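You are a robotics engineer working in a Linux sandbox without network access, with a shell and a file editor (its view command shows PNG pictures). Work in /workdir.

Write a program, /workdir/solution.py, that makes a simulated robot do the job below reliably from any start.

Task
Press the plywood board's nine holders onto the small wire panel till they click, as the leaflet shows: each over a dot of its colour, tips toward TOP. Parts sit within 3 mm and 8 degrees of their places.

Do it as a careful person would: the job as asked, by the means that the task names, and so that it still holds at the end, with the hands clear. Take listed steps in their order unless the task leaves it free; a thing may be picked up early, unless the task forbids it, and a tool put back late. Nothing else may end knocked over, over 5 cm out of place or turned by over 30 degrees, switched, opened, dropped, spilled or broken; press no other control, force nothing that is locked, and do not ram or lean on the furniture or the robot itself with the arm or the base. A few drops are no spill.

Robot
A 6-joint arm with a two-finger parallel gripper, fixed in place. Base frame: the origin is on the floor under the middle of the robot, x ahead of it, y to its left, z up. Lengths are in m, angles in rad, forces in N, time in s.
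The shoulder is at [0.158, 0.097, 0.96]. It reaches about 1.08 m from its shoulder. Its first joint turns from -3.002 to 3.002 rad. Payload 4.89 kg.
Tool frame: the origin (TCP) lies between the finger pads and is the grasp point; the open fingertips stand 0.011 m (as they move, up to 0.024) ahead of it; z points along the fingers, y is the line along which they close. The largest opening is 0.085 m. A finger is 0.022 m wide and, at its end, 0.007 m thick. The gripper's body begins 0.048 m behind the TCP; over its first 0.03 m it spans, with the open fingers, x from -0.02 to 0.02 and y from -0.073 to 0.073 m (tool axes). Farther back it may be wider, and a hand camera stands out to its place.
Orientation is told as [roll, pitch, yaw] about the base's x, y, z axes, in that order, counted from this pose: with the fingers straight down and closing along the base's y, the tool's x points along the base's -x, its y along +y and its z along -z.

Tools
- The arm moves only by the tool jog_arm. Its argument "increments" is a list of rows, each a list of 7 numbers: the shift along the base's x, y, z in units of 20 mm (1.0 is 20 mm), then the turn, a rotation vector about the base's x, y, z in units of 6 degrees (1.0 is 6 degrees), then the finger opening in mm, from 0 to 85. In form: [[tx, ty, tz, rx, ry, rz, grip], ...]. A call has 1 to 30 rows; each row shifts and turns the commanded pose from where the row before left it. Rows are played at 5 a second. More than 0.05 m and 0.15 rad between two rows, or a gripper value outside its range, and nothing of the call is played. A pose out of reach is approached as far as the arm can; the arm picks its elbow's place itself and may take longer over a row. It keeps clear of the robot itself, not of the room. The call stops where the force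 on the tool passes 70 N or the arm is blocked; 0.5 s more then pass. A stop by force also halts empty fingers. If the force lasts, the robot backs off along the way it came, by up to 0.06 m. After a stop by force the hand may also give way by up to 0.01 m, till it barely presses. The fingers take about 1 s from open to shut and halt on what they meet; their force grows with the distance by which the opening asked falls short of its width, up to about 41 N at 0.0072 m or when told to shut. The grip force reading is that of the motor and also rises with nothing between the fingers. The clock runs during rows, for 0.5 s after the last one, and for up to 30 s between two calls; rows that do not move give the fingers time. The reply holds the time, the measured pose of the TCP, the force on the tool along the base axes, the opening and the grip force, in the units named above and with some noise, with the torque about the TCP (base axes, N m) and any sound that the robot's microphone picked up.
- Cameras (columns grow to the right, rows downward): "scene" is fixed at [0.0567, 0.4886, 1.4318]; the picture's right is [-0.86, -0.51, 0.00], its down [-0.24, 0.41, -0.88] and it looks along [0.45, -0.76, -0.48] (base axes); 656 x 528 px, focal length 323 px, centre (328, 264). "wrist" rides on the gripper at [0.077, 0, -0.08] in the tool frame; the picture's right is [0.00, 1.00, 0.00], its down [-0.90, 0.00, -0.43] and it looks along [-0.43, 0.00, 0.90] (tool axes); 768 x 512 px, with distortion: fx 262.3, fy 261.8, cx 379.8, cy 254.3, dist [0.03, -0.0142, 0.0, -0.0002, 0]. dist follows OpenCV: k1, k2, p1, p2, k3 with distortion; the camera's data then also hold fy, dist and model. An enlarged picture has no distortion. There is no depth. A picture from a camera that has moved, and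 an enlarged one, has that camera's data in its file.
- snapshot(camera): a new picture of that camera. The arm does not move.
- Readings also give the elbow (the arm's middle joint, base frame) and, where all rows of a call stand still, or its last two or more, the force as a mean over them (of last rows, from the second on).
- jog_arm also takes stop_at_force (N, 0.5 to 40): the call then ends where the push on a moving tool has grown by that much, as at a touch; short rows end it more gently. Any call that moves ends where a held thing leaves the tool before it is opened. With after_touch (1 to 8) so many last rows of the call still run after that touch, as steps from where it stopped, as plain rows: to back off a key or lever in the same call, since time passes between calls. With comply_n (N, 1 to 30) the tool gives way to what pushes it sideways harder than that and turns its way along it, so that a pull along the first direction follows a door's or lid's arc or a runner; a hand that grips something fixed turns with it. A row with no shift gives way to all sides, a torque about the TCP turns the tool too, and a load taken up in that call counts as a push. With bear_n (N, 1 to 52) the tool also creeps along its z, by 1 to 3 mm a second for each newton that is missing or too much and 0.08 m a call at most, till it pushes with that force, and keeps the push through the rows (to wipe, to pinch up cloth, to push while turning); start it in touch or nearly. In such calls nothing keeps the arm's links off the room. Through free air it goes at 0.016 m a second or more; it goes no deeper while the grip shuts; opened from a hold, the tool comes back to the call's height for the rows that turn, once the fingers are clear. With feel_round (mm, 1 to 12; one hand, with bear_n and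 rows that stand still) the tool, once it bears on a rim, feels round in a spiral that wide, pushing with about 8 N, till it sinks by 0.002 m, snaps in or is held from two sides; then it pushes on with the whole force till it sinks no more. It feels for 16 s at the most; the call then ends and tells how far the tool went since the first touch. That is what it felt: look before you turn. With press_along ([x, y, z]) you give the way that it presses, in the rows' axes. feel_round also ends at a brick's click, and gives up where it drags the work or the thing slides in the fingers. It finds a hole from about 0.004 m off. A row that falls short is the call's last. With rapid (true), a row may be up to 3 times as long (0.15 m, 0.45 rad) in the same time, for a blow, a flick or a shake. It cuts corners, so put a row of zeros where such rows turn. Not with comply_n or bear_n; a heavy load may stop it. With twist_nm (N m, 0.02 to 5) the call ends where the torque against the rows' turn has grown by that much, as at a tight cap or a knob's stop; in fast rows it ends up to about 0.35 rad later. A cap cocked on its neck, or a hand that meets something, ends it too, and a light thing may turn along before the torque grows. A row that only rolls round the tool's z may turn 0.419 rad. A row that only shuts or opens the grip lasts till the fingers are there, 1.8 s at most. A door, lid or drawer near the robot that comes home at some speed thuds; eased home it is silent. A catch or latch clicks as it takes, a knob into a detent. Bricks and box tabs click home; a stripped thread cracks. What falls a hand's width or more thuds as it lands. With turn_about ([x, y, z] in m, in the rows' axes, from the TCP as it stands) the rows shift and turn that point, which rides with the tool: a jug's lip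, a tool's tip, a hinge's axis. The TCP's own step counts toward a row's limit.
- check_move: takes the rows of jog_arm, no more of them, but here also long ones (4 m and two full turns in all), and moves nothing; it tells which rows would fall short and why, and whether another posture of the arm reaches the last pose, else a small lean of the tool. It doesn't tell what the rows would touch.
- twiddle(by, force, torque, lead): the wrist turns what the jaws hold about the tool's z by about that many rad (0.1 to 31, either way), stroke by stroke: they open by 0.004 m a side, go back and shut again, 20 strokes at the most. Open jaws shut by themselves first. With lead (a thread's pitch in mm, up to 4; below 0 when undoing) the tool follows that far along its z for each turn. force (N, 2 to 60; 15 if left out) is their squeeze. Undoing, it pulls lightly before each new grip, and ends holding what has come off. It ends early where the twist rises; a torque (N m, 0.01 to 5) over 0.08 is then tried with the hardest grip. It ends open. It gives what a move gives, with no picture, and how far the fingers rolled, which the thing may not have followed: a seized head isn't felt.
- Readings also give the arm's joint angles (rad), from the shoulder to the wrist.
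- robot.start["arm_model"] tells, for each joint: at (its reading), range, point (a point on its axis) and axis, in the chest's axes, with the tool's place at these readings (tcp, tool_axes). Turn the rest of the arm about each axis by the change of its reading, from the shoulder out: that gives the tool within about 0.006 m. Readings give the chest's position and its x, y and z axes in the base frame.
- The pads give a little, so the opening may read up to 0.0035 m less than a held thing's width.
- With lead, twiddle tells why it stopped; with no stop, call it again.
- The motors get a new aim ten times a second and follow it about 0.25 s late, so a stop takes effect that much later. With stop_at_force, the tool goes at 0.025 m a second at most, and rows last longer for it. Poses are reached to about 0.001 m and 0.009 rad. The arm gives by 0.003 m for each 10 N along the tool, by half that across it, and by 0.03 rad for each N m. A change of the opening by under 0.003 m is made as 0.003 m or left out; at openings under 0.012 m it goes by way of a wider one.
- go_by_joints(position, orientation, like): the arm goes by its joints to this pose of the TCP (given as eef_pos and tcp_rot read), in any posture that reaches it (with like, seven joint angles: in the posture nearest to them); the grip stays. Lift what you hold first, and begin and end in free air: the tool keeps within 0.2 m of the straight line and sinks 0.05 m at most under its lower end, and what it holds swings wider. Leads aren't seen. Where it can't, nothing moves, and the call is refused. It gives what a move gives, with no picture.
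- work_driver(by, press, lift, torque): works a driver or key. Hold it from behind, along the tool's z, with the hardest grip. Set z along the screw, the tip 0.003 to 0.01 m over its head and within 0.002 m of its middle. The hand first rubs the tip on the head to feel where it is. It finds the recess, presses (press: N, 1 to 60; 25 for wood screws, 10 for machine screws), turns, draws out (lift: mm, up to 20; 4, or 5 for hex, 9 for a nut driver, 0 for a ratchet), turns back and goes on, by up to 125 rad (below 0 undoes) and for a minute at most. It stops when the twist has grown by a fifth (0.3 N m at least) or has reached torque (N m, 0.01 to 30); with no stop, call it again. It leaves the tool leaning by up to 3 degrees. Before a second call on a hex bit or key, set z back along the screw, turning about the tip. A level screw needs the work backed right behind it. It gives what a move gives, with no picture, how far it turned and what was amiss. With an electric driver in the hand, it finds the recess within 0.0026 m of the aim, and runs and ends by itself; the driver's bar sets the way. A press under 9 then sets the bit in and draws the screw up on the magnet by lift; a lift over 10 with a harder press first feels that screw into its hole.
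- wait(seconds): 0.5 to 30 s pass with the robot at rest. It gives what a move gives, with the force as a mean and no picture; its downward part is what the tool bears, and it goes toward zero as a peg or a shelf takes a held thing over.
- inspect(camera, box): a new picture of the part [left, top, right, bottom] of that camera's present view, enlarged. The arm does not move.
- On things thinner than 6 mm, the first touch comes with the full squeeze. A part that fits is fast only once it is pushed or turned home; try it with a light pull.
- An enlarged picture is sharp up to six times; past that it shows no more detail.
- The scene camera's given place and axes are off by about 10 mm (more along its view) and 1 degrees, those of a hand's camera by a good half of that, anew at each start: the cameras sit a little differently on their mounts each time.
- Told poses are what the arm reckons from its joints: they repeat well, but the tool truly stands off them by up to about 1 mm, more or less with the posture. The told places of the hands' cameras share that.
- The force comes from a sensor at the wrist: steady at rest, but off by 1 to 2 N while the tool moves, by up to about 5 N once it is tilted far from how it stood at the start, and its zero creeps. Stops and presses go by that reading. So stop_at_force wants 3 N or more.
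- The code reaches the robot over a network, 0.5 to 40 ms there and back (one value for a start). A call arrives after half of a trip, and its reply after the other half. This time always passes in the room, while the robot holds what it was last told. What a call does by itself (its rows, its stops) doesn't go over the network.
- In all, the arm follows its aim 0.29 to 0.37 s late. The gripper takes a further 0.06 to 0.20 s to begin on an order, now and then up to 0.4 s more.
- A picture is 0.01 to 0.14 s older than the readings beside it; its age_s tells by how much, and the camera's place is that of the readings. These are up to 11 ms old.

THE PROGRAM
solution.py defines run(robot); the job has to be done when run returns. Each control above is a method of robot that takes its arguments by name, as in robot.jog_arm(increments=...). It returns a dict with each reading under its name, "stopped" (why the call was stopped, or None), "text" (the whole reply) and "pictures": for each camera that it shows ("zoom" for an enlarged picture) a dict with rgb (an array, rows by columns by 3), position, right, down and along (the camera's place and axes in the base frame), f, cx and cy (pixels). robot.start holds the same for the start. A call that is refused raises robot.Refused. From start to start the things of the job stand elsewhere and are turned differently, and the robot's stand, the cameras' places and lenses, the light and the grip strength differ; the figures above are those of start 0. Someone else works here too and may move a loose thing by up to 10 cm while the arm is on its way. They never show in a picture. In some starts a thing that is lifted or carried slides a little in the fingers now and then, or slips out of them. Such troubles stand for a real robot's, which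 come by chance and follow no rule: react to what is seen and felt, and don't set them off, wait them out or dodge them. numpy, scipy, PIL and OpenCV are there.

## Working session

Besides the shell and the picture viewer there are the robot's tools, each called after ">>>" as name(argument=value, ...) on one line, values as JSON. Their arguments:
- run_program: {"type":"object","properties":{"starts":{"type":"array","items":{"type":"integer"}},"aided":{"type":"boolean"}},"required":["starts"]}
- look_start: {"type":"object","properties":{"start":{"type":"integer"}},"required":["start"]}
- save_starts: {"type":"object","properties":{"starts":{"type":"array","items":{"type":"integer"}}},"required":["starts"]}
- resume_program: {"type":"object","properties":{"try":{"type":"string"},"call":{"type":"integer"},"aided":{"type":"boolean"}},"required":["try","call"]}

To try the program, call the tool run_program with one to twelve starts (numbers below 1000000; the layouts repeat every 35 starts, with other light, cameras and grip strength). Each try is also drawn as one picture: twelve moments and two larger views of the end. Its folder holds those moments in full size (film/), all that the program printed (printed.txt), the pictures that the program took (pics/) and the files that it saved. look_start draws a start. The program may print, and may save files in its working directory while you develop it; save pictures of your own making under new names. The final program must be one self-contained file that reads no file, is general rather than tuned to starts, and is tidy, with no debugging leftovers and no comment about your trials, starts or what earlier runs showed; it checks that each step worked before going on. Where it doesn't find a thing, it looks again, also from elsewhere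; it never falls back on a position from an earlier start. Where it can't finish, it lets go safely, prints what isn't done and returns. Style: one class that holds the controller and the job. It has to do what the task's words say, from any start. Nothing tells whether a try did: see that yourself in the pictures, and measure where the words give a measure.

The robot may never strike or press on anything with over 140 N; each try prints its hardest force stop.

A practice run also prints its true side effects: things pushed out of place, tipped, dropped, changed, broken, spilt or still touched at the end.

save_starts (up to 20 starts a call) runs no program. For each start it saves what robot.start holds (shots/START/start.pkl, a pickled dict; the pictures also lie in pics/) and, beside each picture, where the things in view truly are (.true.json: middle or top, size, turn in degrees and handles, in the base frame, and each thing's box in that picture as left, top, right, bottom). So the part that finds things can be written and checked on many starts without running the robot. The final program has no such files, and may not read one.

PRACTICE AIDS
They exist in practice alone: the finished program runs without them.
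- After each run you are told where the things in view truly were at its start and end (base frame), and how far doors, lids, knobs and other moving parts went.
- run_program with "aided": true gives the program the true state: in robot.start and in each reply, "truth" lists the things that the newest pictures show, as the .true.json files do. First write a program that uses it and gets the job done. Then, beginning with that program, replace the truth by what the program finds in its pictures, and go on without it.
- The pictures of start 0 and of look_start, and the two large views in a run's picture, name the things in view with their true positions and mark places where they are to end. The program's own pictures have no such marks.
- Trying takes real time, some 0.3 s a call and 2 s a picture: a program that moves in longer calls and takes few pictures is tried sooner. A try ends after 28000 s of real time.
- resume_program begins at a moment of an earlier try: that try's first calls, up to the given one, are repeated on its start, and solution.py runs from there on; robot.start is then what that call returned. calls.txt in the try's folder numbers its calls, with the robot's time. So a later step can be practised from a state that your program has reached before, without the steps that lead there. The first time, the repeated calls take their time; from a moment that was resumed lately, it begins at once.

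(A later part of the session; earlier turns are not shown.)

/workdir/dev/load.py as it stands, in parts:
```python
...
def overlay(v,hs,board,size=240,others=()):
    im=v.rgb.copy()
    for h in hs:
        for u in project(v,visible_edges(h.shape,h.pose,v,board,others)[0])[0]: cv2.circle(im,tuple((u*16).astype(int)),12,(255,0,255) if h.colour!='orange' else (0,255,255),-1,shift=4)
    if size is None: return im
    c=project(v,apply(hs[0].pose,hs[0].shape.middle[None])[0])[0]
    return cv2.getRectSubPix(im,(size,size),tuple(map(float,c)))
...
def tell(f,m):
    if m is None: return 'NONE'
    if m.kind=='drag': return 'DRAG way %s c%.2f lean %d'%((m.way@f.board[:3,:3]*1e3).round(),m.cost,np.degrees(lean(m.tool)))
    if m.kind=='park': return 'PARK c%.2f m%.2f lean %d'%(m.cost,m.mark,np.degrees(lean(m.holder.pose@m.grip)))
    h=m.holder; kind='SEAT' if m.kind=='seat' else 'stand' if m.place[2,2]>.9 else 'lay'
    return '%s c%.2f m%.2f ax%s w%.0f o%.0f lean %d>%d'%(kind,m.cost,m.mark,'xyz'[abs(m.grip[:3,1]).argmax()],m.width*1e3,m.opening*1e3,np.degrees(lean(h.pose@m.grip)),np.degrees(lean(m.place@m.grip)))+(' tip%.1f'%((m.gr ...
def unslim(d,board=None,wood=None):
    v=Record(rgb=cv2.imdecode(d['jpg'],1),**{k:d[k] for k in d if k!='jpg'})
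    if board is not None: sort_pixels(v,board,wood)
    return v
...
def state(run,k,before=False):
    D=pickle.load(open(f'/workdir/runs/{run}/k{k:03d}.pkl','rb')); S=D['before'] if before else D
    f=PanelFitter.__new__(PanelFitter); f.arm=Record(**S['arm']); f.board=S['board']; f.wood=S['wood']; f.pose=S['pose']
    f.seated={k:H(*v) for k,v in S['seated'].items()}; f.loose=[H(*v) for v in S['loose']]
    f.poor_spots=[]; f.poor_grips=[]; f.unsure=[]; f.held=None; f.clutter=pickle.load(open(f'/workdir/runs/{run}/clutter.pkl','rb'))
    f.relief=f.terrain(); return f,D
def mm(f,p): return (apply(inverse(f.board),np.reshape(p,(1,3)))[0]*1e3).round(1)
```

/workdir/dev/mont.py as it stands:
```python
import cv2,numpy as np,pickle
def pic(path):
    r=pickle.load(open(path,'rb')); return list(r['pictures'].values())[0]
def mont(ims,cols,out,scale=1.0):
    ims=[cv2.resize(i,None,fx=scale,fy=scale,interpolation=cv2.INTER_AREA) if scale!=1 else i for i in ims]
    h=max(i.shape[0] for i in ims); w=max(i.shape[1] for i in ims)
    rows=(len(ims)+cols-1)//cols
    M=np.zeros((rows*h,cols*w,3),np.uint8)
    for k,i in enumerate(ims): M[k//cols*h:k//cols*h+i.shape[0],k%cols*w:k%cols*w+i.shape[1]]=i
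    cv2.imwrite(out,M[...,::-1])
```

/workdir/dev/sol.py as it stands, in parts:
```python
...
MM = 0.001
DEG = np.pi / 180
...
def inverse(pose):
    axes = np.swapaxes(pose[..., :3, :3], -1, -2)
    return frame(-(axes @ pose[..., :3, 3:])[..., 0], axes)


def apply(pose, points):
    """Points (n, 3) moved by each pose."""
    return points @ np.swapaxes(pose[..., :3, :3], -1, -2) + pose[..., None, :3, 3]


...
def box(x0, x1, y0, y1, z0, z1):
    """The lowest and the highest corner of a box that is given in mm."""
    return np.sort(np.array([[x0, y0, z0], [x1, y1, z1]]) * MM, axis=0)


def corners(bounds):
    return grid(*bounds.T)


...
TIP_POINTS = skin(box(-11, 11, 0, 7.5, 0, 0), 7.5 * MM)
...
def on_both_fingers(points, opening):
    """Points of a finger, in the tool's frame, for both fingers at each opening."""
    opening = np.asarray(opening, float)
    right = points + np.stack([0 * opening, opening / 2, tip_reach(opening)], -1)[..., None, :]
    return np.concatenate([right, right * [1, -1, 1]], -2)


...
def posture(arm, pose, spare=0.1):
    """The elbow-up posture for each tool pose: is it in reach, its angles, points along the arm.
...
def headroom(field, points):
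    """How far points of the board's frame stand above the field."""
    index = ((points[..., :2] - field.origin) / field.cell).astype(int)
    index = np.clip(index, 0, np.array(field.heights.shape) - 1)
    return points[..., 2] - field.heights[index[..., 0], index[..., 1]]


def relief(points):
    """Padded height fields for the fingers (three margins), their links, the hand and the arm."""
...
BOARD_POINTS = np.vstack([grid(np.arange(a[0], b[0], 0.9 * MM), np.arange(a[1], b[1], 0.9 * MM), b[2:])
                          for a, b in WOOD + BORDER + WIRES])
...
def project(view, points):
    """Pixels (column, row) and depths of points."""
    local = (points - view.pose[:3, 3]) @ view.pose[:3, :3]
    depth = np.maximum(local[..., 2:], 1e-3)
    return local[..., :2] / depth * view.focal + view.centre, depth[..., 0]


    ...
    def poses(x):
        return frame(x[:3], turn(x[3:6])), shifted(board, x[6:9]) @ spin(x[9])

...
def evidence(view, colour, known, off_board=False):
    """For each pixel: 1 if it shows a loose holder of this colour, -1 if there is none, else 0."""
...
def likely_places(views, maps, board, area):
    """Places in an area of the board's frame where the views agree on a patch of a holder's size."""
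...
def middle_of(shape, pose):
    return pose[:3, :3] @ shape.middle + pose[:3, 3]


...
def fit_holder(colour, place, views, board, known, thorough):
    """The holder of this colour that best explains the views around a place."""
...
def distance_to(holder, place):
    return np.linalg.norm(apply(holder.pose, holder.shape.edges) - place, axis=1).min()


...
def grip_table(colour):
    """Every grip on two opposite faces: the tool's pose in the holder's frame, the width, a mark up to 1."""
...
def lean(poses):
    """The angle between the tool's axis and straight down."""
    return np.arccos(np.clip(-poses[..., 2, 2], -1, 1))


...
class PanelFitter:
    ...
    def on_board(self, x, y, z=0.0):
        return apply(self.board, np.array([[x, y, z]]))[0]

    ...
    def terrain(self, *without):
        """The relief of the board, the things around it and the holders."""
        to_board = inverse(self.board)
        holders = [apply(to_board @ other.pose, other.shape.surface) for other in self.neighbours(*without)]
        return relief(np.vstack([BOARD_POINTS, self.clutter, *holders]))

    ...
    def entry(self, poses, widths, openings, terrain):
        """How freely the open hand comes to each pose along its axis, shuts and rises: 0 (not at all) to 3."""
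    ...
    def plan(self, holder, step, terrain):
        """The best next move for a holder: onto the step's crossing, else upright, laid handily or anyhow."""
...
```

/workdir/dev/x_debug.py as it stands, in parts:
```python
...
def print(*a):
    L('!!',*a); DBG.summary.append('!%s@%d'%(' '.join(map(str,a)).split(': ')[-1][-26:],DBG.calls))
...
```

>>> run_program(starts=[15,14,16,17,5,37], aided=true)

```text
start 15: the program ran to its end; ended at 1065 s after 356 calls; force stops 0; side effects: none; picture: runs/016_start15/film.png
truly, at the start (base frame, m): caliper sleeve middle [0.865, 0.351, 0.878], turned 24.0 degrees; pliers fork middle [0.8, -0.186, 0.877], turned 35.0 degrees; long clip hook middle [0.734, 0.182, 0.868], turned 108.0 degrees; long clip hook middle [0.911, -0.168, 0.877], turned 70.0 degrees; pen loop middle [0.877, -0.185, 0.878], turned -7.0 degrees; pen loop middle [0.966, 0.158, 0.876], turned -65.0 degrees; short clip hook middle [0.744, 0.306, 0.874], turned -171.0 degrees; short clip hook middle [0.828, -0.107, 0.878], turned 141.0 degrees; short clip hook middle [0.781, -0.11, 0.878], turned 14.0 degrees
truly, at the end (base frame, m): caliper sleeve middle [0.907, 0.204, 0.882], turned 83.0 degrees; pliers fork middle [0.8, -0.186, 0.877], turned 35.0 degrees; long clip hook middle [0.734, 0.182, 0.868], turned 108.0 degrees; long clip hook middle [0.911, -0.168, 0.877], turned 70.0 degrees; pen loop middle [0.877, -0.185, 0.878], turned -7.0 degrees; pen loop middle [0.966, 0.158, 0.876], turned -65.0 degrees; short clip hook middle [0.744, 0.306, 0.874], turned -171.0 degrees; short clip hook middle [0.828, -0.107, 0.878], turned 141.0 degrees; short clip hook middle [0.781, -0.11, 0.878], turned 14.0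 degrees; index card middle [1.03, 0.335, 0.861], turned -94.0 degrees; index card middle [1.035, 0.485, 0.861], turned -87.0 degrees; printed peg middle [1.02, 0.205, 0.875], turned -90.0 degrees; thick printed peg middle [1.005, 0.155, 0.875], turned -90.0 degrees; small wire panel middle [0.851, 0.08, 0.879], turned -90.0 degrees; tool panel project board middle [0.855, 0.08, 0.876], turned -90.0 degrees; model wheel middle [1.048, 0.632, 0.863], turned -84.0 degrees
truly, parts that move: bench scale tare button slides from 0 (shut) to 2 (open) mm: -0 at the start, -0 to -0 on the way, -0 at the end
seated 0 real 1507 calls 356 rss 539 blal blau blaS !slipped out of the fingers@105 !liper sleeve is to be seen@165 !liper sleeve is to be seen@219 !liper sleeve is to be seen@279 !liper sleeve is to be seen@339 CRASH ^^^^^^^^^^^^^^^^
  File "solution.py", line 1895, in w
    if time.time()-DBG.t0>DBG.cap: raise Abort('time cap')
                                   ^^^^^^^^^^^^^^^^^^^^^^^
<run_path>.Abort: time cap

start 14: the program ran to its end; ended at 935 s after 455 calls; force stops 0; side effects: wp green3 is still touched; picture: runs/016_start14/film.png
truly, at the start (base frame, m): caliper sleeve middle [0.839, 0.327, 0.878], turned 179.0 degrees; pliers fork middle [0.892, -0.052, 0.877], turned 77.0 degrees; long clip hook middle [0.83, 0.396, 0.877], turned -45.0 degrees; long clip hook middle [0.789, -0.12, 0.877], turned 179.0 degrees; pen loop middle [0.907, -0.104, 0.878], turned 73.0 degrees; pen loop middle [0.775, 0.405, 0.878], turned -164.0 degrees; short clip hook middle [0.883, 0.44, 0.869], turned -174.0 degrees; short clip hook middle [0.831, -0.153, 0.878], turned 176.0 degrees; short clip hook middle [0.844, -0.072, 0.878],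 turned 70.0 degrees
truly, at the end (base frame, m): caliper sleeve middle [1.044, 0.281, 0.903], turned 30.0 degrees; long clip hook middle [0.83, 0.396, 0.877], turned -45.0 degrees; long clip hook middle [0.874, 0.327, 0.932], turned -172.0 degrees; pen loop middle [0.907, -0.104, 0.878], turned 73.0 degrees; pen loop middle [0.775, 0.405, 0.878], turned -164.0 degrees; short clip hook middle [0.883, 0.44, 0.869], turned -174.0 degrees; short clip hook middle [0.831, -0.153, 0.878], turned 176.0 degrees; short clip hook middle [0.844, -0.072, 0.878], turned 70.0 degrees; small wire panel middle [0.931, 0.259, 0.891], turned -150.0 degrees; index card middle [1.03, 0.385, 0.861], turned -94.0 degrees; tool panel project board middle [0.855, 0.13, 0.876], turned -90.0 degrees; printed hook middle [1.101, 0.221, 0.864], turned -65.0 degrees; printed base plate middle [1.135, 0.365, 0.866], turned -86.0 degrees; index card middle [1.035, 0.535, 0.861], turned -87.0 degrees; printed test cube middle [1.11, 0.115, 0.87], turned -75.0 degrees; index card middle [1.14, 0.53, 0.861], turned -97.0 degrees
truly, parts that move: bench scale tare button slides from 0 (shut) to 2 (open) mm: -0 at the start, -0 to -0 on the way, -0 at the end; print bed slides from -32 (shut) to 32 (open) mm: -0 at the start, -0 to -0 on the way, -0 at the end; printer power switch turns from -11 (shut) to 11 (open) degrees: -11 at the start, -11 to -11 on the way, -11 at the end; printer heat button slides from 0 (shut) to 2 (open) mm: -0 at the start, -0 to -0 on the way, -0 at the end; printer print button slides from 0 (shut) to 2 (open) mm: -0 at the start, -0 to -0 on the way, -0 at the end
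seated 2 real 1179 calls 455 rss 542 blal blau blaS ! a list of 1 to 30 entries@110 !PARK@110 blaS oral orau oraS !slipped out of the fingers@212 ! pliers fork is to be seen@247 ! pliers fork is to be seen@277 ! pliers fork is to be seen@301 oral orau oraS greu greS !slipped out of the fingers@439 greu CRASH s))
                                                                                  ^^^^^^^^^^^^^^^^^^^^^^^^^^^^^^^^^^^^^^^^^^^^^^^^^^^
<run_path>.Abort: panel moved [-129.5   80.6   22.4] call 455

start 16: the program ran to its end; ended at 1299 s after 700 calls; force stops 0; side effects: none; picture: runs/016_start16/film.png
truly, at the start (base frame, m): caliper sleeve middle [0.913, 0.253, 0.878], turned 102.0 degrees; pliers fork middle [0.743, -0.022, 0.875], turned 67.0 degrees; long clip hook middle [0.854, 0.255, 0.877], turned 167.0 degrees; long clip hook middle [0.937, -0.226, 0.878], turned -72.0 degrees; pen loop middle [0.881, -0.22, 0.878], turned -49.0 degrees; pen loop middle [0.75, 0.337, 0.874], turned 40.0 degrees; short clip hook middle [0.769, 0.227, 0.878], turned 118.0 degrees; short clip hook middle [0.842, -0.218, 0.878], turned 37.0 degrees; short clip hook middle [0.911, -0.146, 0.878], turned -11.0 degrees; small wire panel middle [0.851, 0.03, 0.879], turned -90.0 degrees
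truly, at the end (base frame, m): caliper sleeve middle [0.887, 0.139, 0.884], turned -90.0 degrees; pliers fork middle [0.887, 0.066, 0.894], turned -90.0 degrees; long clip hook middle [0.887, -0.007, 0.9], turned -90.0 degrees; long clip hook middle [0.887, -0.08, 0.9], turned -90.0 degrees; pen loop middle [0.851, -0.043, 0.889], turned -90.0 degrees; pen loop middle [0.851, 0.103, 0.889], turned 90.0 degrees; short clip hook middle [0.769, 0.227, 0.878], turned 118.0 degrees; short clip hook middle [0.842, -0.218, 0.878], turned 37.0 degrees; short clip hook middle [0.911, -0.146, 0.878], turned -11.0 degrees; small wire panel middle [0.851, 0.03, 0.879], turned -90.0 degrees; tool panel project board middle [0.855, 0.03, 0.876], turned -90.0 degrees; printed peg middle [1.02, 0.155, 0.875], turned -90.0 degrees; index card middle [1.03, 0.285, 0.861], turned -94.0 degrees; thick printed peg middle [1.005, 0.105, 0.875], turned -90.0 degrees; index card middle [1.035, 0.435, 0.861], turned -87.0 degrees; printed hook middle [1.031, 0.034, 0.864], turned -140.0 degrees
truly, parts that move: bench scale tare button slides from 0 (shut) to 2 (open) mm: -0 at the start, -0 to -0 on the way, -0 at the end
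seated 6 real 1501 calls 700 rss 476 blal blau blaS !slipped out of the fingers@104 blau blaS orau !slipped out of the fingers@182 orau oraS greu greS !slipped out of the fingers@281 greu greS grel greu greS !slipped out of the fingers@400 grel greu greS bluu bluS !slipped out of the fingers@517 bluS blul bluu bluS !slipped out of the fingers@614 blul bluu bluS whiu CRASH ^^^^^^^^^^^^^^^^
  File "solution.py", line 1895, in w
    if time.time()-DBG.t0>DBG.cap: raise Abort('time cap')
                                   ^^^^^^^^^^^^^^^^^^^^^^^
<run_path>.Abort: time cap

start 17: the program ran to its end; ended at 1296 s after 663 calls; force stops 0; side effects: wp blue4 is still touched; picture: runs/016_start17/film.png
truly, at the start (base frame, m): caliper sleeve middle [0.817, 0.357, 0.878], turned -49.0 degrees; pliers fork middle [0.882, -0.061, 0.878], turned 154.0 degrees; long clip hook middle [0.871, 0.324, 0.877], turned -70.0 degrees; long clip hook middle [0.789, -0.144, 0.877], turned 153.0 degrees; pen loop middle [0.916, -0.128, 0.875], turned -32.0 degrees; pen loop middle [0.693, 0.07, 0.875], turned 82.0 degrees; short clip hook middle [0.723, 0.342, 0.878], turned -141.0 degrees; short clip hook middle [0.88, -0.1, 0.878], turned -169.0 degrees; short clip hook middle [0.8, -0.073, 0.878], turned 169.0 degrees
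truly, at the end (base frame, m): caliper sleeve middle [0.837, 0.24, 0.884], turned 90.0 degrees; pliers fork middle [0.837, 0.167, 0.894], turned -89.0 degrees; long clip hook middle [0.837, 0.021, 0.9], turned -90.0 degrees; long clip hook middle [0.837, 0.094, 0.9], turned -90.0 degrees; pen loop middle [0.916, -0.128, 0.91], turned -31.0 degrees; pen loop middle [0.801, 0.203, 0.889], turned -90.0 degrees; short clip hook middle [0.723, 0.342, 0.878], turned -141.0 degrees; short clip hook middle [0.88, -0.1, 0.878], turned -169.0 degrees; short clip hook middle [0.8, -0.073, 0.878], turned 169.0 degrees; bench scale tare button middle [0.979, -0.105, 0.879], slid to -0.0 (shut 0.0, open 0.002); filament scrap middle [0.983, -0.178, 0.861], turned -60.0 degrees; bench scale middle [1.065, -0.05, 0.869], turned -90.0 degrees; filament scrap middle [1.159, -0.152, 0.861], turned 20.0 degrees; small wire panel middle [0.801, 0.13, 0.879], turned -90.0 degrees; printed test cube middle [1.06, 0.115, 0.87], turned -75.0 degrees; tool panel project board middle [0.805, 0.13, 0.876], turned -90.0 degrees
truly, parts that move: bench scale tare button slides from 0 (shut) to 2 (open) mm: -0 at the start, -0 to -0 on the way, -0 at the end
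seated 5 real 1501 calls 663 rss 532 blau blaS !slipped out of the fingers@83 blaS orau ~ oraS !slipped out of the fingers@152 oral orau oraS greu greS !slipped out of the fingers@273 greu ~ greS grel greu !slipped out of the fingers@371 greu greS !slipped out of the fingers@416 greS bluu bluS !slipped out of the fingers@487 bluD bluD bluD bluD bluD bluD bluD blul bluu bluS blul CRASH ^^^^^^^^^^^^^^^^
  File "solution.py", line 1895, in w
    if time.time()-DBG.t0>DBG.cap: raise Abort('time cap')
                                   ^^^^^^^^^^^^^^^^^^^^^^^
<run_path>.Abort: time cap

start 5: the program ran to its end; ended at 398 s after 227 calls; force stops 0; side effects: wp orange1 is still touched; picture: runs/016_start5/film.png
truly, at the start (base frame, m): caliper sleeve middle [0.574, -0.589, 0.869], turned 121.0 degrees; pliers fork middle [0.253, -0.754, 0.877], turned 133.0 degrees; long clip hook middle [0.509, -0.477, 0.877], turned -29.0 degrees; long clip hook middle [0.176, -0.658, 0.868], turned -130.0 degrees; pen loop middle [0.237, -0.875, 0.879], turned 50.0 degrees; pen loop middle [0.588, -0.465, 0.878], turned -166.0 degrees; short clip hook middle [0.651, -0.5, 0.869], turned 53.0 degrees; short clip hook middle [0.204, -0.77, 0.878], turned 123.0 degrees; short clip hook middle [0.153, -0.79, 0.878], turned -94.0 degrees
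truly, at the end (base frame, m): caliper sleeve middle [0.47, -0.585, 0.887], turned -134.0 degrees; pliers fork middle [0.266, -0.774, 0.927], turned 1.0 degrees; long clip hook middle [0.509, -0.477, 0.877], turned -29.0 degrees; long clip hook middle [0.176, -0.658, 0.868], turned -130.0 degrees; pen loop middle [0.237, -0.875, 0.879], turned 50.0 degrees; pen loop middle [0.588, -0.465, 0.878], turned -166.0 degrees; short clip hook middle [0.651, -0.5, 0.869], turned 53.0 degrees; short clip hook middle [0.204, -0.77, 0.878], turned 123.0 degrees; short clip hook middle [0.153, -0.79, 0.878], turned -94.0 degrees; bench scale tare button middle [0.335, -0.908, 0.879], slid to -0.0 (shut 0.0, open 0.002); small wire panel middle [0.367, -0.637, 0.884], turned -135.0 degrees; tool panel project board middle [0.378, -0.619, 0.876], turned -135.0 degrees; filament scrap middle [0.287, -0.963, 0.861], turned -105.0 degrees; bench scale middle [0.435, -0.93, 0.869], turned -135.0 degrees; tool panel leaflet middle [0.024, -1.043, 0.993], turned -155.0 degrees; parts dish middle [0.693, -0.905, 0.881], turned -135.0 degrees
truly, parts that move: bench scale tare button slides from 0 (shut) to 2 (open) mm: -0 at the start, -0 to -0 on the way, -0 at the end
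seated 1 real 468 calls 227 rss 435 blal blau blaS ! a list of 1 to 30 entries@111 !PARK@111 blaS oral orau oraS !slipped out of the fingers@211 orau CRASH G.calls))
                                                                                  ^^^^^^^^^^^^^^^^^^^^^^^^^^^^^^^^^^^^^^^^^^^^^^^^^^^
<run_path>.Abort: panel moved [21.9  9.3 15.2] call 227

start 37: the program ran to its end; ended at 1082 s after 565 calls; force stops 0; side effects: wp blue4 is still touched; picture: runs/016_start37/film.png
truly, at the start (base frame, m): caliper sleeve middle [0.653, 0.248, 0.878], turned 145.0 degrees; pliers fork middle [0.592, -0.062, 0.873], turned 35.0 degrees; long clip hook middle [0.773, 0.184, 0.877], turned 78.0 degrees; long clip hook middle [0.677, -0.272, 0.877], turned 56.0 degrees; pen loop middle [0.696, -0.203, 0.878], turned 136.0 degrees; pen loop middle [0.594, 0.252, 0.869], turned 177.0 degrees; short clip hook middle [0.711, 0.178, 0.878], turned 136.0 degrees; short clip hook middle [0.593, -0.211, 0.869], turned -86.0 degrees; short clip hook middle [0.816, -0.293, 0.869], turned 96.0 degrees; small wire panel middle [0.701, -0.02, 0.879], turned -90.0 degrees; tool panel project board middle [0.705, -0.02, 0.876], turned -90.0 degrees
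truly, at the end (base frame, m): long clip hook middle [0.733, -0.146, 0.907], turned -91.0 degrees; long clip hook middle [0.734, -0.073, 0.904], turned -91.0 degrees; pen loop middle [0.725, -0.221, 0.922], turned 146.0 degrees; pen loop middle [0.594, 0.252, 0.869], turned 177.0 degrees; short clip hook middle [0.593, -0.211, 0.869], turned -86.0 degrees; short clip hook middle [0.816, -0.293, 0.869], turned 96.0 degrees; small wire panel middle [0.697, -0.037, 0.883], turned -91.0 degrees; bench scale tare button middle [0.879, -0.255, 0.879], slid to -0.0 (shut 0.0, open 0.002); tool panel project board middle [0.705, -0.02, 0.876], turned -90.0 degrees; printed hook middle [0.881, -0.016, 0.864], turned -140.0 degrees; bench scale middle [0.965, -0.2, 0.869], turned -90.0 degrees; printed test cube middle [0.96, -0.035, 0.87], turned -75.0 degrees; tool panel leaflet middle [0.755, -0.57, 0.993], turned -110.0 degrees; printed hook middle [0.951, 0.071, 0.864], turned -65.0 degrees; printer heat button middle [0.952, -0.526, 0.889], slid to -0.0 (shut 0.0, open 0.002); printer print button middle [0.952, -0.558, 0.889], slid to -0.0 (shut 0.0, open 0.002)
truly, parts that move: bench scale tare button slides from 0 (shut) to 2 (open) mm: -0 at the start, -0 to -0 on the way, -0 at the end; print bed slides from -32 (shut) to 32 (open) mm: -0 at the start, -0 to -0 on the way, -0 at the end; printer heat button slides from 0 (shut) to 2 (open) mm: -0 at the start, -0 to -0 on the way, -0 at the end; printer print button slides from 0 (shut) to 2 (open) mm: -0 at the start, -0 to -0 on the way, -0 at the end
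seated 4 real 1275 calls 565 rss 502 blau blaS !slipped out of the fingers@82 blal blau blaS !slipped out of the fingers@142 blaS oral !slipped out of the fingers@192 orau oraS greu !slipped out of the fingers@264 greu greS !slipped out of the fingers@304 greu greS grel greu greS !slipped out of the fingers@423 greS blul bluu bluS !slipped out of the fingers@513 bluD bluD bluD bluu CRASH G.calls))
                                                                                  ^^^^^^^^^^^^^^^^^^^^^^^^^^^^^^^^^^^^^^^^^^^^^^^^^^^
<run_path>.Abort: panel moved [16.8 -3.9 13.8] call 565
```

```bash
cd /workdir; for s in 14 5 37; do echo == $s; grep -v "^Traceback\|^  File\|^    [a-z^]" runs/016_start$s/log.txt | tail -$([ $s = 37 ] && echo 38 || echo 16) | cut -c1-200; done; echo == 15; grep -A8 DROP runs/016_start15/log.txt | cut -c1-200
```

```text
== 14
   sight#24 free x1 sup 0.89 d [-0.2 -0.6 -0.1] [ 0.4 -0.2 -0.3] gap 17.9 
   feel short 0.7 [0.5 0.4 0.1] F [ 0.8 -0.5  0.9] 
PANEL at [-129.5   80.6   22.4] -150.0 7 [0.869, 0.912] call 455
         ~~~~^^^^^^^^^^^^^^^
    PanelFitter(robot).do_job()
    ~~~~~~~~~~~~~~~~~~~~~~~~~^^
                                           ~~~~~~~~~~~~~~~~~^^
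    ~~~~~~~~~~~~^^^^^^^^^^^^^^^^^^^^
    ~~~~~~^^^^^^^^^^^^
    ~~~~~~~~~~~~~^^^^^^^^^^^^
    ~~~~~~~~~~~~~~~^^^^^^^
           ~~~~~~~~~~~~~~~~^^^^^^^^^^^^^^^^^^^^^^^^^^^^^^^^^^^^^^^^^^^^^^^^^^^^^^^^^^^^^^^^^^^^^^^^^^^
           ~~~~~~~~~~~~~~~~~~^^^^^^^^^^^^^^^^^^^^^^^^^^
                                                                                  ^^^^^^^^^^^^^^^^^^^^^^^^^^^^^^^^^^^^^^^^^^^^^^^^^^^
<run_path>.Abort: panel moved [-129.5   80.6   22.4] call 455

== 5
   sight#14 free x1 sup 0.90 d [0.6 0.7 0.3] [ 0.3 -0.2 -0.2] gap 14.0 
   feel short 0.8 [-0.5  0.4 -0.5] F [-0.8  0.3  0.3] 
PANEL at [21.9  9.3 15.2] -135.0 5 [0.869, 0.898] call 227
         ~~~~^^^^^^^^^^^^^^^
    PanelFitter(robot).do_job()
    ~~~~~~~~~~~~~~~~~~~~~~~~~^^
                                           ~~~~~~~~~~~~~~~~~^^
    ~~~~~~~~~~~~^^^^^^^^^^^^^^^^^^^^
    ~~~~~~^^^^^^^^^^^^
    ~~~~~~~~~~~~~^^^^^^^^^^^^
    ~~~~~~~~~~~~~~~^^^^^^^
           ~~~~~~~~~~~~~~~~^^^^^^^^^^^^^^^^^^^^^^^^^^^^^^^^^^^^^^^^^^^^^^^^^^^^^^^^^^^^^^^^^^^^^^^^^^^
           ~~~~~~~~~~~~~~~~~~^^^^^^^^^^^^^^^^^^^^^^^^^^
                                                                                  ^^^^^^^^^^^^^^^^^^^^^^^^^^^^^^^^^^^^^^^^^^^^^^^^^^^
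<run_path>.Abort: panel moved [21.9  9.3 15.2] call 227

== 37
DROP blue [-1. -4. 53.]
   STOP call 512 it left the tool (test) gap 0.0 [ 0.1 -0.7 -0.6]
!! Setback: the pen loop slipped out of the fingers
STEP 5 call 513
  look#23 call 519 [-2. -3. 10.] 3 views: blue[ 19 -20  12] el0 az-32 s1.79
     true: pliers[-37  36  25] t0 | long c[36 36 31] t0 | pen lo[ 19 -20  12] t90
 t984 call 519 DRAG blue[ 19 -20  12] el0 az-32 s1.79 way [ 8. -8.  0.] c8.50 lean 0
   feel short 4.5 [-0.1 -0.1  4.5] F [ 0.4  0.3 -0.1] stop
STEP 5 call 525
  look#24 call 531 [ 23. -24.  12.] 3 views: blue[ 19 -19  12] el0 az-31 s1.82
     true: pen lo[ 19 -19  12] t90
 t1009 call 531 DRAG blue[ 19 -19  12] el0 az-31 s1.82 way [  6. -10.   0.] c7.65 lean 0
   feel short 4.5 [ 0.3 -0.6  4.4] F [ 0.3 -0.8 -0.4] stop
STEP 5 call 537
  look#25 call 543 [ 22. -24.  12.] 3 views: blue[ 19 -19  12] el0 az-29 s1.79
     true: pen lo[ 19 -19  12] t90
 t1033 call 543 DRAG blue[ 19 -19  12] el0 az-29 s1.79 way [  3. -12.   0.] c7.29 lean 0
   feel short 4.4 [0.2 0.5 4.4] F [ 0.2 -0.9 -0.3] stop
STEP 5 call 549
  look#26 call 555 [ 21. -25.  12.] 3 views: blue[ 18 -17  10] el1 az-31 s1.53
     true: pen lo[ 18 -17  10] t88
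 t1058 call 555 stand blue[ 18 -17  10] el1 az-31 s1.53 c4.95 m0.12 axy w14 o19 lean 53>34 at[200  24]
   sight#39 free x1 sup 0.97 d [ 0. -0.  0.] [-0.3  0.4  0.1] gap 18.9 
   feel short 0.6 [-0.3 -0.4 -0.3] F [ 0.  -1.1  1.8] 
PANEL at [16.8 -3.9 13.8] -91.0 4 [0.87, 0.897] call 565
         ~~~~^^^^^^^^^^^^^^^
    PanelFitter(robot).do_job()
    ~~~~~~~~~~~~~~~~~~~~~~~~~^^
                                           ~~~~~~~~~~~~~~~~~^^
    ~~~~~~~~~~~~^^^^^^^^^^^^^^^^^^^^
    ~~~~~~^^^^^^^^^^^^
    ~~~~~~~~~~~~~^^^^^^^^^^^^
    ~~~~~~~~~~~~~~~^^^^^^^
           ~~~~~~~~~~~~~~~~^^^^^^^^^^^^^^^^^^^^^^^^^^^^^^^^^^^^^^^^^^^^^^^^^^^^^^^^^^^^^^^^^^^^^^^^^^^
           ~~~~~~~~~~~~~~~~~~^^^^^^^^^^^^^^^^^^^^^^^^^^
                                                                                  ^^^^^^^^^^^^^^^^^^^^^^^^^^^^^^^^^^^^^^^^^^^^^^^^^^^
<run_path>.Abort: panel moved [16.8 -3.9 13.8] call 565

== 15
DROP black [-110.   36.   50.]
   STOP call 104 it left the tool (test) gap 0.0 [-0.4  0.  -0.6]
!! Setback: the caliper sleeve slipped out of the fingers
STEP 1 call 105
  look#4 call 111 [-110.   37.   10.] 3 views: 
     true: calipe[-123   55   12] t84
  look#5 call 134 [-125.   56.    4.] 3 views: blue[-78 116   6] el28 az-62 s1.67
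     true: calipe[-123   55   12] t84
  look#6 call 140 [-123.   56.    6.] 3 views: blue[-78 116   6] el28 az-62 s1.67
```

```bash
cd /workdir; for s in 14 5; do echo == $s; grep -B5 "PANEL at" runs/016_start$s/log.txt | tail -6 | cut -c1-200; done; grep -A14 "DROP orange" runs/016_start14/log.txt | cut -c1-180; grep -A30 "DROP blue" runs/016_start17/log.txt | grep "DRAG\|true\|lay" | cut -c1-150; grep -h PANEL runs/016_start16/log.txt
python3 - <<'E'
import cv2,numpy as np,re,sys
sys.path.insert(0,'dev')
from mont import mont
ims=[]
for s,k in ((14,None),(5,None),(37,26),(15,4),(14,'o'),(17,'b')):
    T=open(f'runs/016_start{s}/log.txt').read()
    if k is None: k=int(re.findall(r'look#(\d+)',T)[-1])
    if k=='o': k=int(re.findall(r'look#(\d+)',T[T.index('DROP orange'):])[0])
    if k=='b': k=int(re.findall(r'look#(\d+)',T[T.index('DROP blue'):])[0])
    im=cv2.imread(f'runs/016_start{s}/k{k:03d}.jpg')[...,::-1]; print(s,k,im.shape); W=im.shape[1]//3
    for j in range(3): ims.append(im[im.shape[0]//2-190:im.shape[0]//2+190,j*W+W//2-190:j*W+W//2+190])
mont(ims,6,'v/m.png',0.75)
E
```

```text
== 14
  look#24 call 445 [58. 36. 10.] 3 views: green[51 15 15] el12 az-101 s1.69
     true: long c[51 16 16] t78
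 t912 call 445 stand green[51 15 15] el12 az-101 s1.69 c2.53 m0.52 axx w9 o18 lean 17>60 at[-200   24]
   sight#24 free x1 sup 0.89 d [-0.2 -0.6 -0.1] [ 0.4 -0.2 -0.3] gap 17.9 
   feel short 0.7 [0.5 0.4 0.1] F [ 0.8 -0.5  0.9] 
PANEL at [-129.5   80.6   22.4] -150.0 7 [0.869, 0.912] call 455
== 5
  look#9 call 217 [84. 34. 10.] 3 views: orange[89 24 17] el25 az-89 s1.72
     true: pliers[89 24 17] t64
 t376 call 217 stand orange[89 24 17] el25 az-89 s1.72 c2.59 m0.38 axy w5 o14 lean 19>45 at[190  34]
   sight#14 free x1 sup 0.90 d [0.6 0.7 0.3] [ 0.3 -0.2 -0.2] gap 14.0 
   feel short 0.8 [-0.5  0.4 -0.5] F [-0.8  0.3  0.3] 
PANEL at [21.9  9.3 15.2] -135.0 5 [0.869, 0.898] call 227
DROP orange [129.  36.  60.]
   STOP call 211 it left the tool (test) gap 28.5 [-0.8 -0.8  2.4]
!! Setback: the pliers fork slipped out of the fingers
STEP 2 call 212
PANEL at [ 0.3  0.4 10.4] -90.0 0 [0.876, 0.882] call 214
PANEL at [ 0.3  1.4 10.4] -90.0 0 [0.876, 0.882] call 216
  look#9 call 218 [128.  36.  10.] 3 views: 
     true: 
  look#10 call 241 [-142. -145.   15.] 3 views: 
     true: 
  look#11 call 247 [-74. 150.   5.] 3 views: 
     true: 
  SURVEY#12 call 247  8 views: blue[231  57   8] el0 az73 s1.65 | green[248 -61   6] el-6 az-91 s1.57 | blue[-276  -75    9] el0 az-164 s1.56 | white[199  -6   9] el0 az158 s1.56 |
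!! Setback: no pliers fork is to be seen
STEP 2 call 247
     true: pliers[-36  36  25] t0 | pen lo[-22 -19  15] t78
 t951 call 493 DRAG blue[-21 -18  15] el11 az-89 s1.82 way [9. 0. 0.] c14.00 lean 0
     true: pliers[-36  36  25] t0 | pen lo[-18 -19  14] t83
 t974 call 505 DRAG blue[-19 -18  14] el7 az-91 s1.88 way [-9. -0.  0.] c8.49 lean 0
     true: pliers[-37  36  25] t0 | pen lo[-19 -19  14] t84
 t997 call 517 DRAG blue[-19 -18  14] el5 az-90 s1.84 way [-9. -0.  0.] c8.48 lean 0
     true: pliers[-37  36  25] t0 | pen lo[-19 -19  14] t84
 t1019 call 529 DRAG blue[-19 -18  14] el5 az-90 s1.87 way [-9. -0.  0.] c8.50 lean 0
     true: pliers[-37  36  25] t0 | pen lo[-19 -19  14] t84
PANEL {'name': 'small wire panel', 'centre': [0.851, 0.03, 0.879], 'size': [0.298, 0.152, 0.006], 'yaw': -90.0, 'tilt': 0, 'foot_top_z': [0.876, 0.882]}
PANEL at [ 0.6 -0.5 10.2] -90.0 0 [0.876, 0.882] call 29
14 24 (512, 2304, 3)
5 9 (512, 2304, 3)
37 26 (512, 2304, 3)
15 4 (512, 2304, 3)
14 9 (512, 2304, 3)
17 22 (512, 2304, 3)
```

View /workdir/v/m.png

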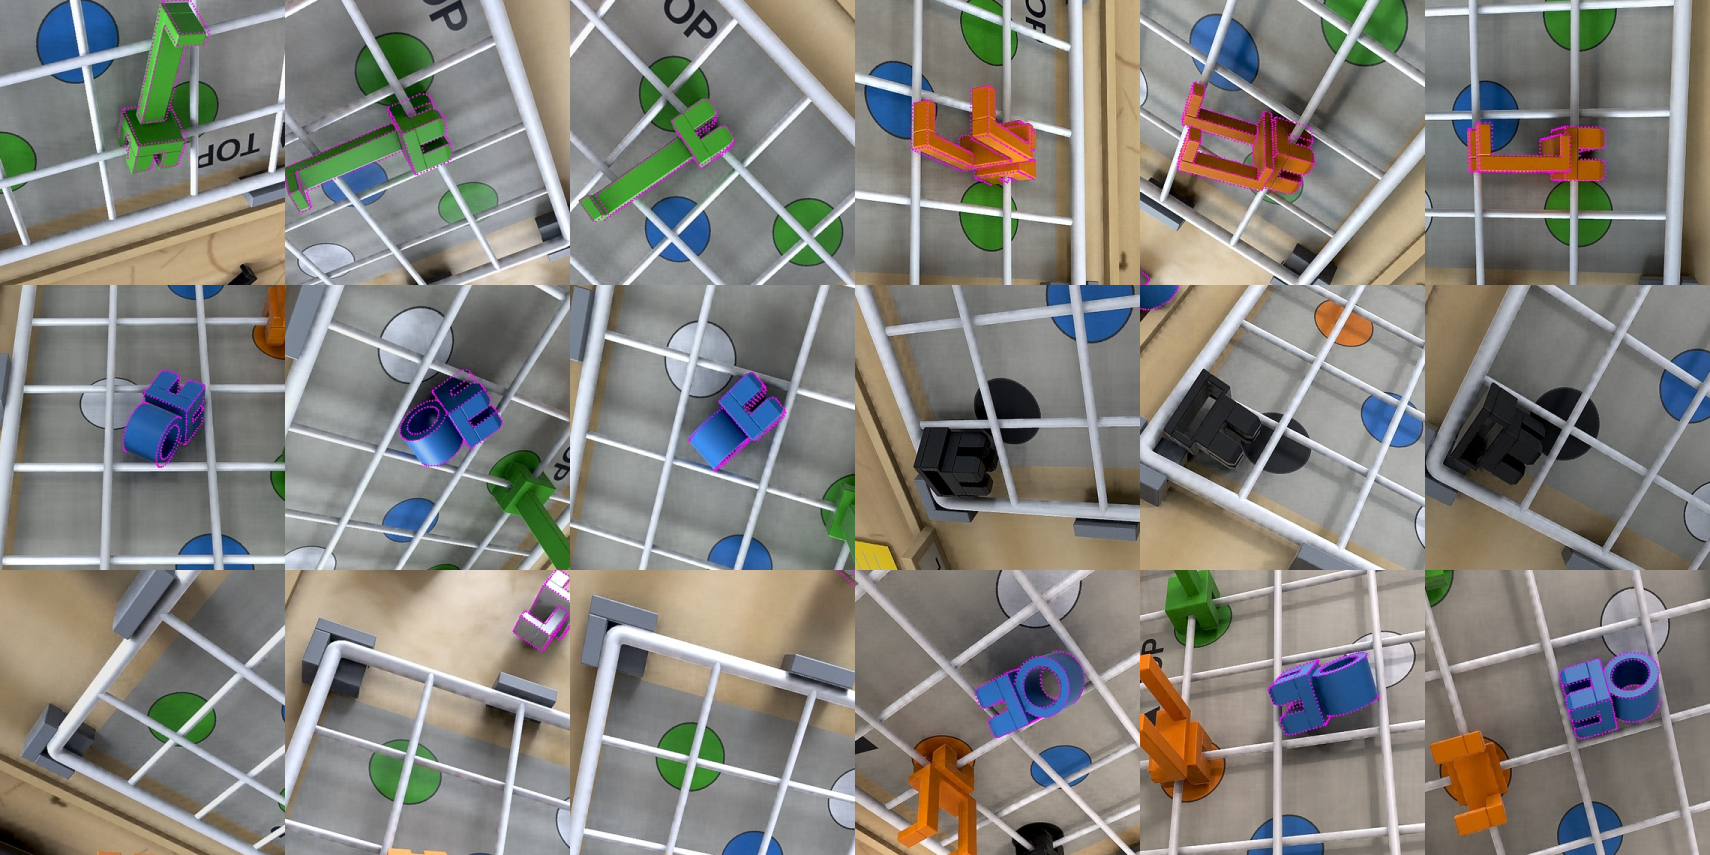

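```bash
cd /workdir/dev; export OMP_NUM_THREADS=1 PYTHONPATH=.:$PYTHONPATH; cat > t_nogrip.py <<'E'
from load import *
for run,k,c in (('016_start17',22,'blue'),('016_start17',24,'blue'),('016_start37',23,'blue'),('016_start37',25,'blue')):
    f,D=state(run,k); h=min([h for h in f.loose if h.colour==c],key=lambda h:distance_to(h,D['place'])); p=h.pose
    T=grip_table(c); ter=f.terrain(h); picks=p@T.poses
    print(run,k,c,mm(f,middle_of(h.shape,p)),(inverse(f.board)@p)[2,:3],'top %.1f'%(apply(inverse(f.board)@p,h.shape.corners)[:,2].max()*1e3),'robot at',mm(f,f.arm.shoulder),list(f.seated))
    u=np.flatnonzero(lean(picks)<61*DEG); 
    tips=apply(inverse(f.board)@picks[u],on_both_fingers(TIP_POINTS,T.widths[u]+4*MM))
    u1=u[headroom(ter.fingers[0],tips).min(1)>0]; u2=u1[posture(f.arm,picks[u1])[0]]
    print(len(u),len(u1),len(u2),tell(f,f.plan(h,4,ter)))
    ax=lambda k:'xyz'[abs(T.poses[k][:3,1]).argmax()]
    for name,t in (('with',ter),('bare',relief(BOARD_POINTS))):
        g=f.entry(picks[u2],T.widths[u2],T.widths[u2]+4.5*MM,t); u3=u2[g>0]
        print(name,'free',len(u3),[(ax(k),int(np.degrees(lean(picks[k]))),float(round(T.marks[k],2))) for k in u3[np.argsort(-T.marks[u3])][:12:2]])
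    v=np.flatnonzero(lean(picks)<8*DEG); tp=apply(inverse(f.board)@picks[v],on_both_fingers(TIP_POINTS,T.widths[v]+4*MM))[...,2].min(1)
    for a in 'xyz':
        w=[(round(tp[i]*1e3,1),round(T.marks[k],2)) for i,k in enumerate(v) if ax(k)==a]
        if w: print(a,np.array(sorted(w)[::-1][:6]).tolist())
E
python3 t_nogrip.py; cat > /tmp/b.py <<'E'
from load import *
import sol
f,D=state('016_start15',4); vs=[unslim(v,D['board'],D['wood']) for v in D['views']]
maps=[evidence(v,'black',[]) for v in vs]; c=mm(f,D['place'])[:2]*MM
P=likely_places(vs,maps,f.board,c+[[-.075],[.075]]); print([mm(f,p) for p in P]); ims=[]
for p in P:
    r=fit_holder('black',p,vs,f.board,[],True); print(mm(f,middle_of(r.shape,r.pose)),r.support,r.score)
    ims+=[overlay(v,[r],f.board,300) for v in vs]
    ims+=[overlay(Record(**{**vars(v),'rgb':np.uint8(np.dstack([m*127+128]*3))}),[r],f.board,300) for v,m in zip(vs,maps)]
mont(ims,6,'/workdir/v/m.png',1)
E
python3 /tmp/b.py
```

```text
016_start17 22 blue [-21.3 -18.1  14.9] [ 0.6  -0.78  0.2 ] top 27.7 robot at [ 129.4 -740.9   90.4] [0, 1, 2, 3]
29416 730 529 NONE
with free 0 []
bare free 20 [('z', 11, 0.1), ('z', 11, 0.09), ('z', 11, 0.09), ('z', 11, 0.08), ('z', 11, 0.08), ('z', 11, 0.07)]
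016_start17 24 blue [-18.9 -18.1  13.7] [-0.81  0.58  0.1 ] top 26.3 robot at [ 129.4 -740.9   90.4] [0, 1, 2, 3]
29330 296 253 NONE
with free 0 []
bare free 10 [('z', 7, 0.07), ('z', 5, 0.07), ('z', 7, 0.07), ('z', 5, 0.07), ('z', 5, 0.06)]
z [[14.2, 0.07], [14.2, 0.07], [14.2, 0.06], [14.2, 0.06], [13.5, 0.07], [13.5, 0.07]]
016_start37 23 blue [ 18.9 -20.   11.9] [-0.83  0.56  0.  ] top 24.4 robot at [ -19.9 -640.9   90.8] [0, 1, 2, 3]
27772 164 149 lay c7.67 m0.07 axz w33 o42 lean 1>35 at[215   0]
with free 31 [('z', 53, 0.11), ('z', 23, 0.1), ('z', 48, 0.1), ('z', 18, 0.1), ('z', 3, 0.09), ('z', 43, 0.07)]
bare free 36 [('z', 53, 0.11), ('z', 23, 0.1), ('z', 48, 0.1), ('z', 18, 0.1), ('z', 3, 0.09), ('z', 43, 0.07)]
z [[14.8, 0.07], [14.8, 0.07], [14.8, 0.06], [14.8, 0.06], [14.0, 0.07], [14.0, 0.07]]
016_start37 25 blue [ 19.1 -18.9  11.6] [-0.88  0.48  0.  ] top 23.8 robot at [ -19.9 -640.9   90.8] [0, 1, 2, 3]
22966 212 197 lay c7.81 m0.10 axz w33 o42 lean 43>15 at[215   0]
with free 20 [('z', 28, 0.09), ('z', 23, 0.08), ('z', 33, 0.07), ('z', 28, 0.07), ('z', 18, 0.07), ('z', 13, 0.07)]
bare free 23 [('z', 28, 0.09), ('z', 23, 0.08), ('z', 51, 0.08), ('z', 33, 0.07), ('z', 28, 0.07), ('z', 18, 0.07)]
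z [[13.4, 0.09], [13.4, 0.09], [13.4, 0.07], [13.4, 0.07], [13.4, 0.06], [13.4, 0.06]]
[array([-124.8,   54.3,   11.2])]
[-121.8   56.1    2. ] 0.47409885867872853 0.8519952710049177
```

View /workdir/v/m.png

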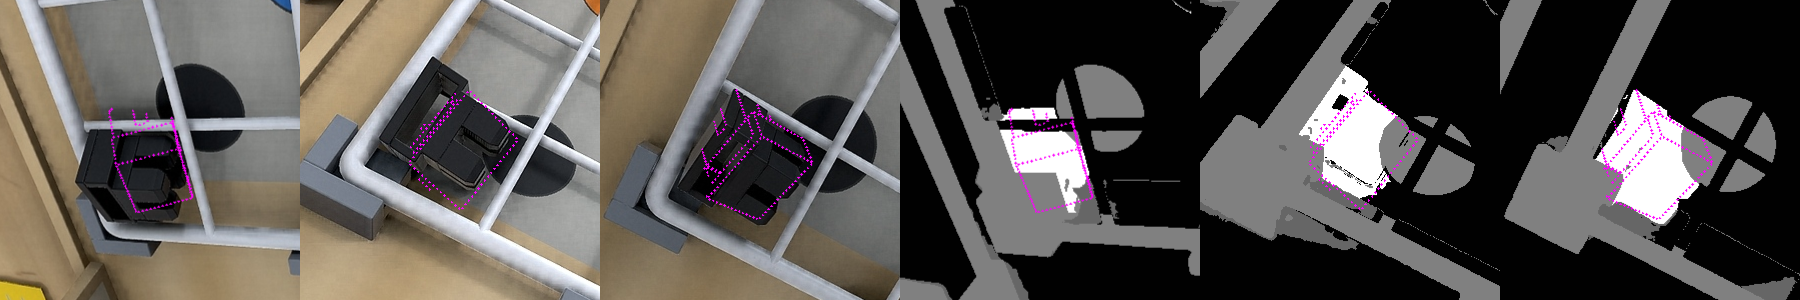

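```bash
cd /workdir/dev; export OMP_NUM_THREADS=1 PYTHONPATH=.:$PYTHONPATH; grep -rh "mean" ../runs/00[2-7]*/printed.txt | head -5 | cut -c1-400; cat > /tmp/c.py <<'E'
from load import *
f,D=state('016_start14',9); vs=[unslim(v,D['board'],D['wood']) for v in D['views']]; ims=[]
B=[box(149.3,155.5,60,82.5,0,12),box(133,155.5,76.2,82.5,0,12),box(135,149,62,76,0,7),box(149.3,155.5,-12,12,0,12)]
for v in vs:
    c=project(v,f.on_board(.143,.068,.006))[0]; im=cv2.resize(cv2.getRectSubPix(v.rgb,(180,180),tuple(map(float,c))),None,fx=3,fy=3,interpolation=cv2.INTER_CUBIC)
    for b,col in zip(B,((255,0,255),(255,0,255),(0,255,0),(0,255,255))):
        P=(project(v,apply(f.board,corners(b)))[0]-c+90)*3-.5
        for i,j in combinations(range(8),2):
            if bin(i^j).count('1')==1: cv2.line(im,tuple(P[i].round().astype(int)),tuple(P[j].round().astype(int)),col,1)
    ims.append(im)
mont(ims,3,'/workdir/v/m.png',1)
E
python3 /tmp/c.py
```

```text
(no output)
```

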